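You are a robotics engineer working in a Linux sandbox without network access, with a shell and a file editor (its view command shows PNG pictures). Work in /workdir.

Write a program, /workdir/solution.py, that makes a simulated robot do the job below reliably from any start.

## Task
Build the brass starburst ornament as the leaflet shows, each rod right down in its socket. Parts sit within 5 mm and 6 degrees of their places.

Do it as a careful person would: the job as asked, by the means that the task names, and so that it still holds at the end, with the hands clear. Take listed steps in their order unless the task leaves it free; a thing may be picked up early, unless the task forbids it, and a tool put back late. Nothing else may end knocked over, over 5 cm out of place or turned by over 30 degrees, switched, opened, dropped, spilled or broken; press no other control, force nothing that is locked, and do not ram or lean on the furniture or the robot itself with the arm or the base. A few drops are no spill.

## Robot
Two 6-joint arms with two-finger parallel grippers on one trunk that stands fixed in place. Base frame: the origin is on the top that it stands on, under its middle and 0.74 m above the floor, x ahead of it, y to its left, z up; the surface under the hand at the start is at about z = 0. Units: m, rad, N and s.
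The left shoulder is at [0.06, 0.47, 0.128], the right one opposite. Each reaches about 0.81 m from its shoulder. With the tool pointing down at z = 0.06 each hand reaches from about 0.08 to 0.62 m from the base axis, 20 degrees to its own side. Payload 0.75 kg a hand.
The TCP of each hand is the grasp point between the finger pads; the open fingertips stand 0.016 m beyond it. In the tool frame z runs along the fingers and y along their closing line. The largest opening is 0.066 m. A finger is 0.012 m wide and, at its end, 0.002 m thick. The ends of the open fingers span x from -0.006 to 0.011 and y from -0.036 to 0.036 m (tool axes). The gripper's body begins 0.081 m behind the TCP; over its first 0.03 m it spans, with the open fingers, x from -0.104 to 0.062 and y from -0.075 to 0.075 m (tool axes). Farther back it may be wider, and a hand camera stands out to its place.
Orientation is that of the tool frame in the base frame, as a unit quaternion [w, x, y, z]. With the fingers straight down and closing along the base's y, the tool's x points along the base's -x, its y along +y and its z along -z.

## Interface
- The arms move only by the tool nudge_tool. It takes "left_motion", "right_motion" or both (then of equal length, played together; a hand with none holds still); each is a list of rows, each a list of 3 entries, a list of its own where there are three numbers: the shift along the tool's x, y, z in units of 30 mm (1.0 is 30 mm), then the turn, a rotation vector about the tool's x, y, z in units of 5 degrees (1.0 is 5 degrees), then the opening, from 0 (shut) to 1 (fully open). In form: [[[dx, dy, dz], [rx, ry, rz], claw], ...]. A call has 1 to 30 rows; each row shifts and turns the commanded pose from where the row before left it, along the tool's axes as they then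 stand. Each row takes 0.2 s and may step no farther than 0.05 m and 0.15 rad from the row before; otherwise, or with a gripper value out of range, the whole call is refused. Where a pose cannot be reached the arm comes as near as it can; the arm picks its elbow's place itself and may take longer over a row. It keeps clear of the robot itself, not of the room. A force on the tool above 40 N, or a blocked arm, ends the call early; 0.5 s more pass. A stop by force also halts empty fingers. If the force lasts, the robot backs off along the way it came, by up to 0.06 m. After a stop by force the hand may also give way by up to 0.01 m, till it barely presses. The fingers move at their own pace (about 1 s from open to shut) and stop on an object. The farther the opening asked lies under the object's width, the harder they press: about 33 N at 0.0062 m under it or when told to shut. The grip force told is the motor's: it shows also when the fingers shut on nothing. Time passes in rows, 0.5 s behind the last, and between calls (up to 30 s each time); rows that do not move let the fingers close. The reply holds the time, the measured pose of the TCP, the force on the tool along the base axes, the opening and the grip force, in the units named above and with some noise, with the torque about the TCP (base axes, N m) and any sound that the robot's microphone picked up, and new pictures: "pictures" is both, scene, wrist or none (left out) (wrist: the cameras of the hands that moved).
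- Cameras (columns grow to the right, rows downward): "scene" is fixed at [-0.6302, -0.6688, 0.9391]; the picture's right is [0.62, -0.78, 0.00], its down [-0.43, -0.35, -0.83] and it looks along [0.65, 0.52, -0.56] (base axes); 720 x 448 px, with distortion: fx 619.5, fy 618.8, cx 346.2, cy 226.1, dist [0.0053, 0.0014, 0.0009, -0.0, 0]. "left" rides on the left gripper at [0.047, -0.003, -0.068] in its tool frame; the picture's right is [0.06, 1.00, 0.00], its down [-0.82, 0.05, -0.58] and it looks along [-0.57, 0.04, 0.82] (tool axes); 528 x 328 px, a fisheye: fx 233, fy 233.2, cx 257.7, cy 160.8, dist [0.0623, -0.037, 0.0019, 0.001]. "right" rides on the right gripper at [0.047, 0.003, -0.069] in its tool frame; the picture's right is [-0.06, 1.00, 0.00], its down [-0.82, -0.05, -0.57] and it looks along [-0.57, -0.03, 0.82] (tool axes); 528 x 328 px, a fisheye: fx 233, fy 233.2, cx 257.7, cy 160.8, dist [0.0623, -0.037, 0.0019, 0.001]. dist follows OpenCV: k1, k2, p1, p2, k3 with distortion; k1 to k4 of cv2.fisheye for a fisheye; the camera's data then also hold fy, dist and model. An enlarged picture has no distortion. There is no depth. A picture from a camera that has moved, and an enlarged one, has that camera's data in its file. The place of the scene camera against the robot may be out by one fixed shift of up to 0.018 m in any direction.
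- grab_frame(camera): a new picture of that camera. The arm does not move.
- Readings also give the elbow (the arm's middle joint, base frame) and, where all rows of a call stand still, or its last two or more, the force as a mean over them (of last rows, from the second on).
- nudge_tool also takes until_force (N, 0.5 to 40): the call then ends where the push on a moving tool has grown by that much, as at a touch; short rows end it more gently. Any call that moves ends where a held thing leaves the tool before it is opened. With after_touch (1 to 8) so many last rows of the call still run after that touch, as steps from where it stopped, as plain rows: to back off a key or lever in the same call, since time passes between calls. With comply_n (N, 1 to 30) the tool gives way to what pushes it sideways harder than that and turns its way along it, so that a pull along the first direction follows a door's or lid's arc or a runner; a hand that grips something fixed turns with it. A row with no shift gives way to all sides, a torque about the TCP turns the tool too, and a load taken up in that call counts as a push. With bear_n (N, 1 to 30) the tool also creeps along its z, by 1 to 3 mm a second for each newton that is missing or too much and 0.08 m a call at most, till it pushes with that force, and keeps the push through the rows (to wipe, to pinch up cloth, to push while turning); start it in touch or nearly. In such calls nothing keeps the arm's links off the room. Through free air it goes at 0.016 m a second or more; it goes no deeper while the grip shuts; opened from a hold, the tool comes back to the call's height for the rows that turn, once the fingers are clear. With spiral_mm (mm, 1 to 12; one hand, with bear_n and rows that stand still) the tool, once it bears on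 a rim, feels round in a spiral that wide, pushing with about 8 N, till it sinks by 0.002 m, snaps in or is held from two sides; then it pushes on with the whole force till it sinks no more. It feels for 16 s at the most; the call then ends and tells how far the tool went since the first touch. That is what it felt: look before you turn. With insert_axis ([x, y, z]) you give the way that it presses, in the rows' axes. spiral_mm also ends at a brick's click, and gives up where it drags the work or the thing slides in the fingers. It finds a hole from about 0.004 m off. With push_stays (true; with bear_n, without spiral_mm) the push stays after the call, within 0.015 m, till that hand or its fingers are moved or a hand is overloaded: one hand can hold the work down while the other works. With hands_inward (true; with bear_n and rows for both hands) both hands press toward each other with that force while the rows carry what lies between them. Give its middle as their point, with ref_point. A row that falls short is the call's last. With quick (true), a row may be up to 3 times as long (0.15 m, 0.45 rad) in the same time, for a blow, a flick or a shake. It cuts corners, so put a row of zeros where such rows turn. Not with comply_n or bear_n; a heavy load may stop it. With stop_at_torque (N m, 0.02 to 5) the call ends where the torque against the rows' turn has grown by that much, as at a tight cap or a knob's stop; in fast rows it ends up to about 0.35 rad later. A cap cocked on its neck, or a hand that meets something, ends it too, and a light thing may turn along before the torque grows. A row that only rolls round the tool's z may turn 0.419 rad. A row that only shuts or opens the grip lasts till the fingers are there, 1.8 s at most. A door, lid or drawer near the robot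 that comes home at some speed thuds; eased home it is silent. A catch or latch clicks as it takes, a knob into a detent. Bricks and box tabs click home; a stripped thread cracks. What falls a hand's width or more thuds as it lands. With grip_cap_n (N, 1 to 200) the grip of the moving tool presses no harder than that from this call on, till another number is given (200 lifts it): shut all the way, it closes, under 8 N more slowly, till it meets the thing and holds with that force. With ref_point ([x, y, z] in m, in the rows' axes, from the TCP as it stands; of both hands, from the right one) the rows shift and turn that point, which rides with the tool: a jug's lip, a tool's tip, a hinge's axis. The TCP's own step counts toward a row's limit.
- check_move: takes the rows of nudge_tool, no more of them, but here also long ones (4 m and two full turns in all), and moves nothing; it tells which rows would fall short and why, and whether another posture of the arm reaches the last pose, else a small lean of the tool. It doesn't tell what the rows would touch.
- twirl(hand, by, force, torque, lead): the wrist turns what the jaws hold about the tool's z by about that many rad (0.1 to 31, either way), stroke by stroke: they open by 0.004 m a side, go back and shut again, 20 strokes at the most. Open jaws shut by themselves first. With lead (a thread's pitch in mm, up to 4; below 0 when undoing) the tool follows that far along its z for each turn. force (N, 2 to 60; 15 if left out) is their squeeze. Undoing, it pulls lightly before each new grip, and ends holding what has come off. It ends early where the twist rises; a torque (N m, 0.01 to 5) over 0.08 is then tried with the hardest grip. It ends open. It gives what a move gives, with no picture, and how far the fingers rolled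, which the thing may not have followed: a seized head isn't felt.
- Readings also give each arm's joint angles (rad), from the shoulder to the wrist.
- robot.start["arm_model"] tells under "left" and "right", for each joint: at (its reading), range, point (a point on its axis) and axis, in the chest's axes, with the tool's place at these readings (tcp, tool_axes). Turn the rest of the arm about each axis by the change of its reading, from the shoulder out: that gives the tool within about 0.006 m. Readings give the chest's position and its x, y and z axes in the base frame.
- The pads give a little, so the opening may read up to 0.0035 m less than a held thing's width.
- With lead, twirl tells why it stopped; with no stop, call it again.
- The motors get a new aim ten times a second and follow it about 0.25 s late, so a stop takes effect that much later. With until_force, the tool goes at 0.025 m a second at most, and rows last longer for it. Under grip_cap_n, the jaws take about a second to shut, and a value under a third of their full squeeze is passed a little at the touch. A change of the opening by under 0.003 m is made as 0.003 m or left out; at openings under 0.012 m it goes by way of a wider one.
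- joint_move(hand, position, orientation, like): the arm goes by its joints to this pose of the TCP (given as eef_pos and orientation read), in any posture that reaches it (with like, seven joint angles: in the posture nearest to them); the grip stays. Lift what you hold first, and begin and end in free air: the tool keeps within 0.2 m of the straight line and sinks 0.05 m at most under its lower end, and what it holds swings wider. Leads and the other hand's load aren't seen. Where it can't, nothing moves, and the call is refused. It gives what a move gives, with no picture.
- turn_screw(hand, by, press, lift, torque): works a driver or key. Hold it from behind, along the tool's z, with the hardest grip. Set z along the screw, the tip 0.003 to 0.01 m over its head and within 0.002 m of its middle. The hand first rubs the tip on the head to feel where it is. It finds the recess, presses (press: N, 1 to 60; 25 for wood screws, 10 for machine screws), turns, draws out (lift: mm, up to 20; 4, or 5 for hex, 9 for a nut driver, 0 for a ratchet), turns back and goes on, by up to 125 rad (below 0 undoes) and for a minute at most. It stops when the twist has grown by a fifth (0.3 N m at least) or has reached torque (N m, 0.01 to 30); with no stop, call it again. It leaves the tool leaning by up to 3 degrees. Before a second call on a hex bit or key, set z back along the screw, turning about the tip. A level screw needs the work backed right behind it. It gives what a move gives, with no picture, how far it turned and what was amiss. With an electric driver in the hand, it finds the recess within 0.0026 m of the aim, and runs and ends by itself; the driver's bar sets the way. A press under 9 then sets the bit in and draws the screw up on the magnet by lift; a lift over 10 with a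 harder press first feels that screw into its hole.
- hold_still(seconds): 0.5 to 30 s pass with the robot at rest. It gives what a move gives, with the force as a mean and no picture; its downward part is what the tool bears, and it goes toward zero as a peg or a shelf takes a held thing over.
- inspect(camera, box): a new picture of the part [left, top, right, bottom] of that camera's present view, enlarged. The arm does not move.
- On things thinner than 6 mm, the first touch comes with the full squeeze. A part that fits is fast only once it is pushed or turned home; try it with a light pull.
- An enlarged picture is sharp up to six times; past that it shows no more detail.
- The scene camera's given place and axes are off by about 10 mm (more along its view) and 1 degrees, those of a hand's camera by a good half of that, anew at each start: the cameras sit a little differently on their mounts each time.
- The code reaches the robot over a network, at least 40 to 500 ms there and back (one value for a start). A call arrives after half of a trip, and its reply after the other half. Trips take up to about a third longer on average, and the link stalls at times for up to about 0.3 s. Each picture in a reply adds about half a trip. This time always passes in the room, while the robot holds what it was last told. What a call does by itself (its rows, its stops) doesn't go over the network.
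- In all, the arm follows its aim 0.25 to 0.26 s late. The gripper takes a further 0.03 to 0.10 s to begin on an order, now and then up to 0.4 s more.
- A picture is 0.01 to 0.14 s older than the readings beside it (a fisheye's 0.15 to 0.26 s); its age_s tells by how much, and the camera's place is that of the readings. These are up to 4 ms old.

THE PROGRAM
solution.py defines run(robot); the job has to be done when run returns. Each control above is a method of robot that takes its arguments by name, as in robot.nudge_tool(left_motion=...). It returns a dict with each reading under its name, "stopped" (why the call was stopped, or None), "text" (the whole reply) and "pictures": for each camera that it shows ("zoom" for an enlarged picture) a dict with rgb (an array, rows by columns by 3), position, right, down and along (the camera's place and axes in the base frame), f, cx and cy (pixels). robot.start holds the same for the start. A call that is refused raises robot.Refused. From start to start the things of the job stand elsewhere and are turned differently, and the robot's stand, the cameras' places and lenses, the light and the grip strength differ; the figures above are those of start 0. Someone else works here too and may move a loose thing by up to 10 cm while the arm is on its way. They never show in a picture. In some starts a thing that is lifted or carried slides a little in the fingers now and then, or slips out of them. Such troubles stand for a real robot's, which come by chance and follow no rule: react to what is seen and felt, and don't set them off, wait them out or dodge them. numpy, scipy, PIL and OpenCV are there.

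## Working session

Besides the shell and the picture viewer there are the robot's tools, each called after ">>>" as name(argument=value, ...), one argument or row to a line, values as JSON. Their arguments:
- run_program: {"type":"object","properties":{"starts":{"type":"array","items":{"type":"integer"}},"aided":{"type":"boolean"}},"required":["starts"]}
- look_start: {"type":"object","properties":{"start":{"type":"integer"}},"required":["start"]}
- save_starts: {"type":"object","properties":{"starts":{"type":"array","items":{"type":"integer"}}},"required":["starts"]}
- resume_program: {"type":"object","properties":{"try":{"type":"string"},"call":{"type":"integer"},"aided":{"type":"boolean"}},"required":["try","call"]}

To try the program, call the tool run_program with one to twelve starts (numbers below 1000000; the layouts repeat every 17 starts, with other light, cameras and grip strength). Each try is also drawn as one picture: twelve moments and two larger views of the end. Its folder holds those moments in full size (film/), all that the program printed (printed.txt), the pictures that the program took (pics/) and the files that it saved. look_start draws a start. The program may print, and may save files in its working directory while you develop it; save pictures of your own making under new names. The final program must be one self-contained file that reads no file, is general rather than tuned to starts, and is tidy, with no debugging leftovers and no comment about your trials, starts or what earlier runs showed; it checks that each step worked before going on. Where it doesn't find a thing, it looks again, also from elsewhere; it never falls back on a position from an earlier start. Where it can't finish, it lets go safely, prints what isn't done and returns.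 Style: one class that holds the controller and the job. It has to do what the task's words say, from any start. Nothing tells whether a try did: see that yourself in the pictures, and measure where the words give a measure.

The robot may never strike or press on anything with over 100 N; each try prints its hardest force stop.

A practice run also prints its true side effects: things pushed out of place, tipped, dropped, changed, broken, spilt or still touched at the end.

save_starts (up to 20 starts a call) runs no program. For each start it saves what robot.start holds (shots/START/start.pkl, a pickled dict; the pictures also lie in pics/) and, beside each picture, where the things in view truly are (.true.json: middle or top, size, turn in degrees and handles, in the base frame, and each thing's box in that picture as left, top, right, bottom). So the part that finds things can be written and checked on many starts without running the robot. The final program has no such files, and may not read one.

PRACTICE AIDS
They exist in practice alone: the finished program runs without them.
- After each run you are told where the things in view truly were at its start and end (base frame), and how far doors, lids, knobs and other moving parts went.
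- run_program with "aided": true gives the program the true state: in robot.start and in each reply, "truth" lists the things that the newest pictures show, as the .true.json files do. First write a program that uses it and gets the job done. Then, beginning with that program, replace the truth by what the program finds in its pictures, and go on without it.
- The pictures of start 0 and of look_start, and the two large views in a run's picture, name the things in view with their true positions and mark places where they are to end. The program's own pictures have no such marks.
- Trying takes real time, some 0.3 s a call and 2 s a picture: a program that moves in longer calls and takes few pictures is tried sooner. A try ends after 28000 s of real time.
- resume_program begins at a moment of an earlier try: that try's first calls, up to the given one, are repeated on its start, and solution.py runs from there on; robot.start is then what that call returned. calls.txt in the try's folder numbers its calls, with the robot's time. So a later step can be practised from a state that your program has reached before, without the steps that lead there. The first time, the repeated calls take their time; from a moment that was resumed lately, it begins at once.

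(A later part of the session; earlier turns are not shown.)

View /workdir/runs/035_start407/film.png

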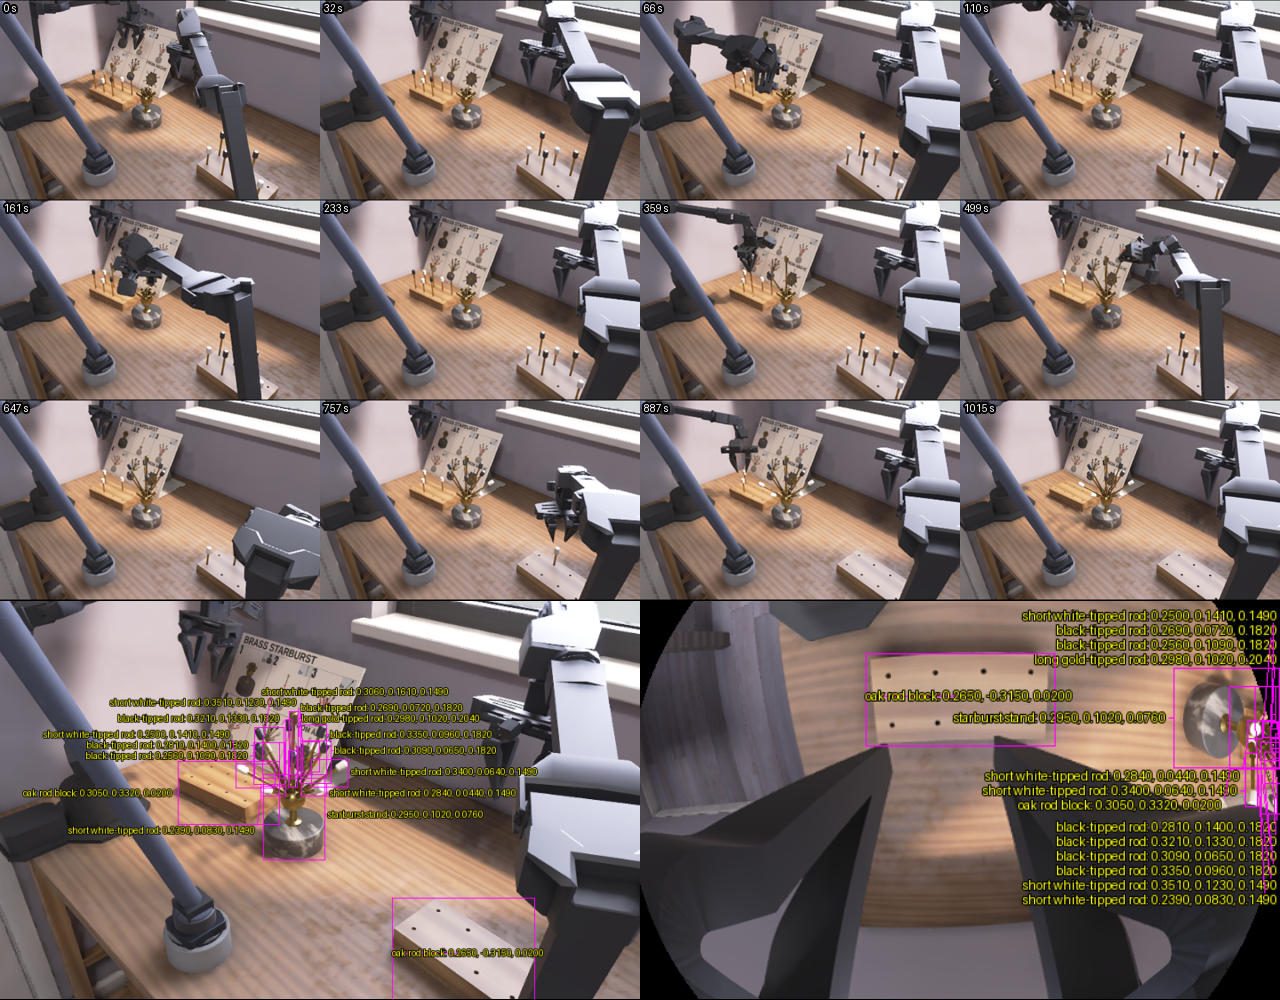

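View /workdir/runs/036_start415/film.png

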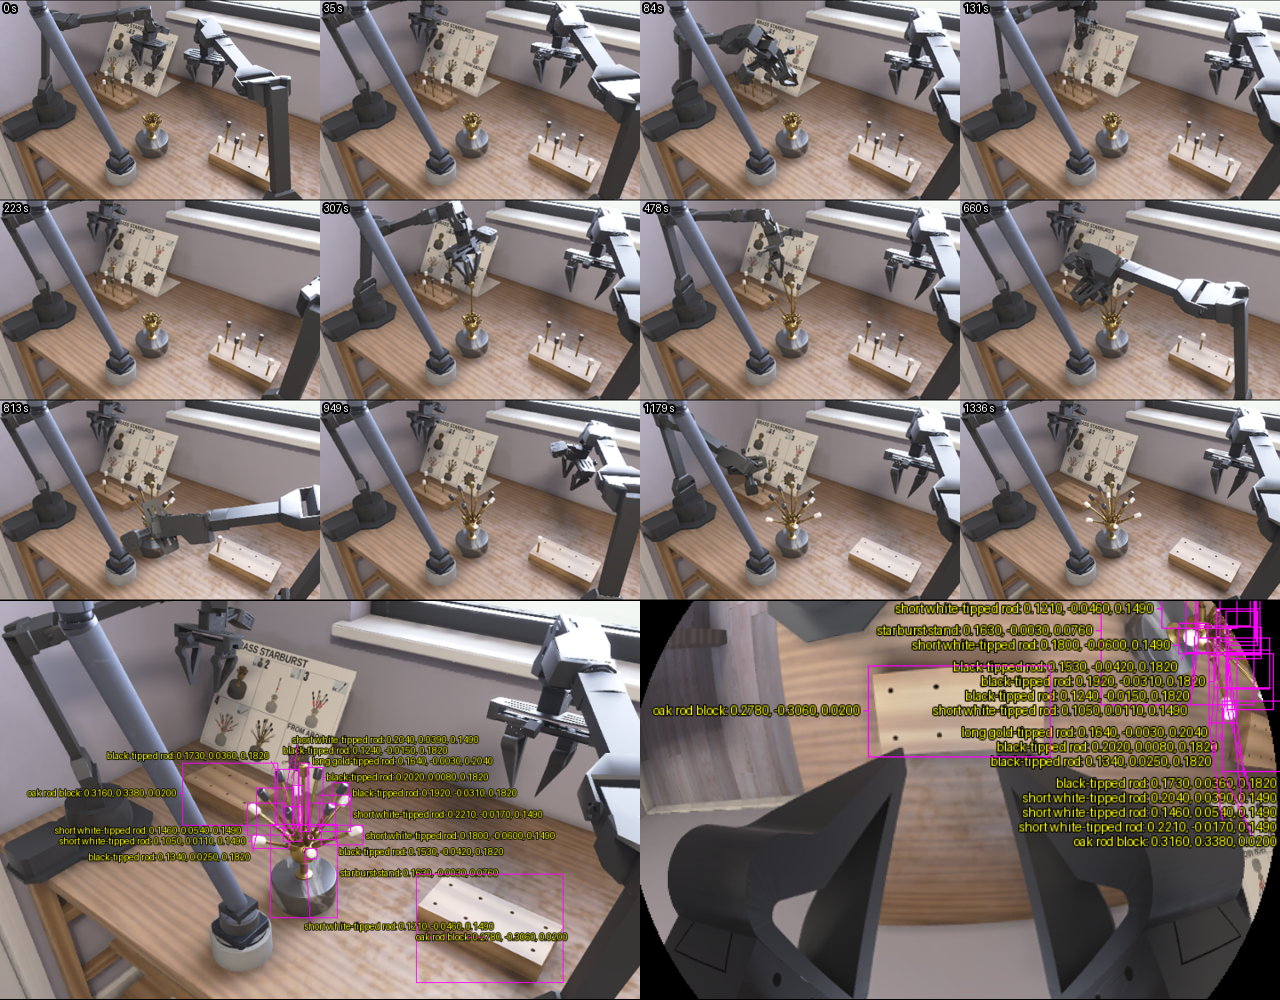

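```bash
cd /workdir; md5sum solution.py dev/clean_035.py; ls runs/036_start415; cat runs/036_start415/printed.txt; grep -n -i -E "left the tool|thud|stopped" runs/036_start415/calls.txt | cut -c1-250 | head
python3 - <<'E'
import numpy as np
# stand x,y,turn ; gold ; 6 black ; 6 white (true end places, mm)
D={401:[(257,84,76),(259,83),(267,123),(295,95),(228,112),(218,74),(247,45),(285,56),(240,142),(298,127),(199,99),(314,70),(215,42),(273,27)],
402:[(131,44,4),(133,44),(149,80),(171,47),(108,77),(154,11),(114,8),(91,41),(127,104),(181,77),(77,70),(135,-15),(82,11),(185,18)],
403:[(279,96,-98),(282,96),(285,136),(317,111),(247,121),(273,57),(242,81),(311,71),(257,151),(316,143),(221,105),(338,88),(243,49),(302,41)],
404:[(284,97,-133),(285,96),(311,126),(245,106),(272,135),(296,59),(257,67),(323,88),(341,114),(298,155),(240,137),(327,56),(227,79),(270,39)],
405:[(268,-11,-111),(269,-13),(283,26),(307,-4),(243,20),(228,-17),(254,-48),(292,-42),(259,48),(315,26),(213,11),(277,-70),(323,-32),(221,-48)],
406:[(302,40,140),(302,41),(308,80),(271,66),(340,53),(264,26),(294,1),(333,15),(243,50),(282,96),(340,86),(360,30),(322,-16),(264,-6)],
407:[(295,102,170),(298,102),(256,109),(281,140),(321,133),(309,65),(269,72),(335,96),(351,123),(306,161),(250,141),(284,44),(340,64),(239,83)],
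408:[(221,103,-165),(222,103),(232,142),(193,132),(260,113),(210,65),(183,93),(249,75),(164,119),(264,145),(206,161),(279,87),(237,46),(179,61)],
409:[(227,57,-147),(229,57),(261,79),(225,97),(192,75),(193,36),(229,17),(263,39),(195,107),(255,110),(287,60),(260,7),(168,54),(200,4)],
410:[(173,61,-97),(175,60),(209,78),(140,85),(178,101),(169,21),(205,37),(136,45),(149,116),(113,68),(209,109),(197,7),(232,55),(138,13)],
411:[(266,-22,-132),(264,-22),(293,8),(227,-14),(254,16),(278,-60),(239,-52),(306,-30),(323,-4),(222,18),(279,36),(210,-41),(254,-80),(311,-62)],
412:[(280,86,131),(283,86),(320,93),(293,124),(254,116),(241,77),(268,48),(307,56),(268,144),(325,125),(224,104),(337,67),(292,27),(236,46)],
413:[(267,-55,58),(266,-58),(288,-21),(227,-55),(248,-20),(286,-91),(246,-89),(307,-57),(269,4),(320,-27),(217,-24),(215,-83),(318,-86),(266,-115)],
414:[(274,80,-159),(276,78),(242,105),(311,95),(280,120),(267,41),(236,65),(305,56),(253,136),(312,126),(215,89),(333,71),(295,25),(236,34)],
415:[(163,-3,-44),(164,-3),(202,8),(134,25),(173,36),(153,-42),(192,-31),(124,-15),(105,11),(204,39),(146,54),(180,-60),(221,-17),(121,-46)],
416:[(220,94,-132),(222,95),(208,132),(181,102),(247,124),(194,64),(233,56),(260,86),(176,133),(277,113),(233,152),(208,36),(164,75),(265,55)],
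417:[(199,12,110),(199,11),(225,43),(159,19),(185,50),(172,-18),(238,6),(212,-26),(254,33),(153,51),(209,71),(244,-26),(143,-8),(188,-46)]}
K=[(0,0,150,204)]+[(26,0,125,182)]*6+[(52,30,100,149)]*6
for s,d in D.items():
    x,y,w=d[0]; out=[]; used=set()
    for (px,py),(t,a0,L,z) in zip(d[1:],K):
        t=np.radians(t); a=np.radians(w+a0+60*np.arange(6 if t else 1))
        ax=np.c_[np.sin(t)*np.cos(a),np.sin(t)*np.sin(a),np.cos(t)+0*a]
        v=np.array([px-x,py-y,z-105.]); e=np.linalg.norm(v-ax*(24+L/2),axis=1); k=e.argmin(); used.add((L,k))
        u=v-ax[k]*35; out.append((e[k],np.degrees(np.arccos(u@ax[k]/np.linalg.norm(u)))))
    print(s,len(used),np.round(np.max(out,0),1))
E
```

```text
765dfc160dc6331958ea3ab00218420b  solution.py
765dfc160dc6331958ea3ab00218420b  dev/clean_035.py
calls.txt
film
film.png
pics
printed.txt
solution.py
Setback: stopped in row 8 (right hand): the held thing left the tool; the commanded pose is now the measured one
Done: all 13 rods are set.
401 13 [2.7 3.7]
402 13 [2.5 3.4]
403 13 [3.  3.3]
404 13 [2.6 3.2]
405 13 [2.7 3.4]
406 13 [2.8 3.2]
407 13 [3.  3.4]
408 13 [2.8 3.5]
409 13 [2.7 3.5]
410 13 [3.1 3.7]
411 13 [3.  3.5]
412 13 [3.  3.5]
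413 13 [3.2 3.7]
414 13 [3.1 3.3]
415 13 [3.1 3.4]
416 13 [3.  3.4]
417 13 [2.9 3.6]
```

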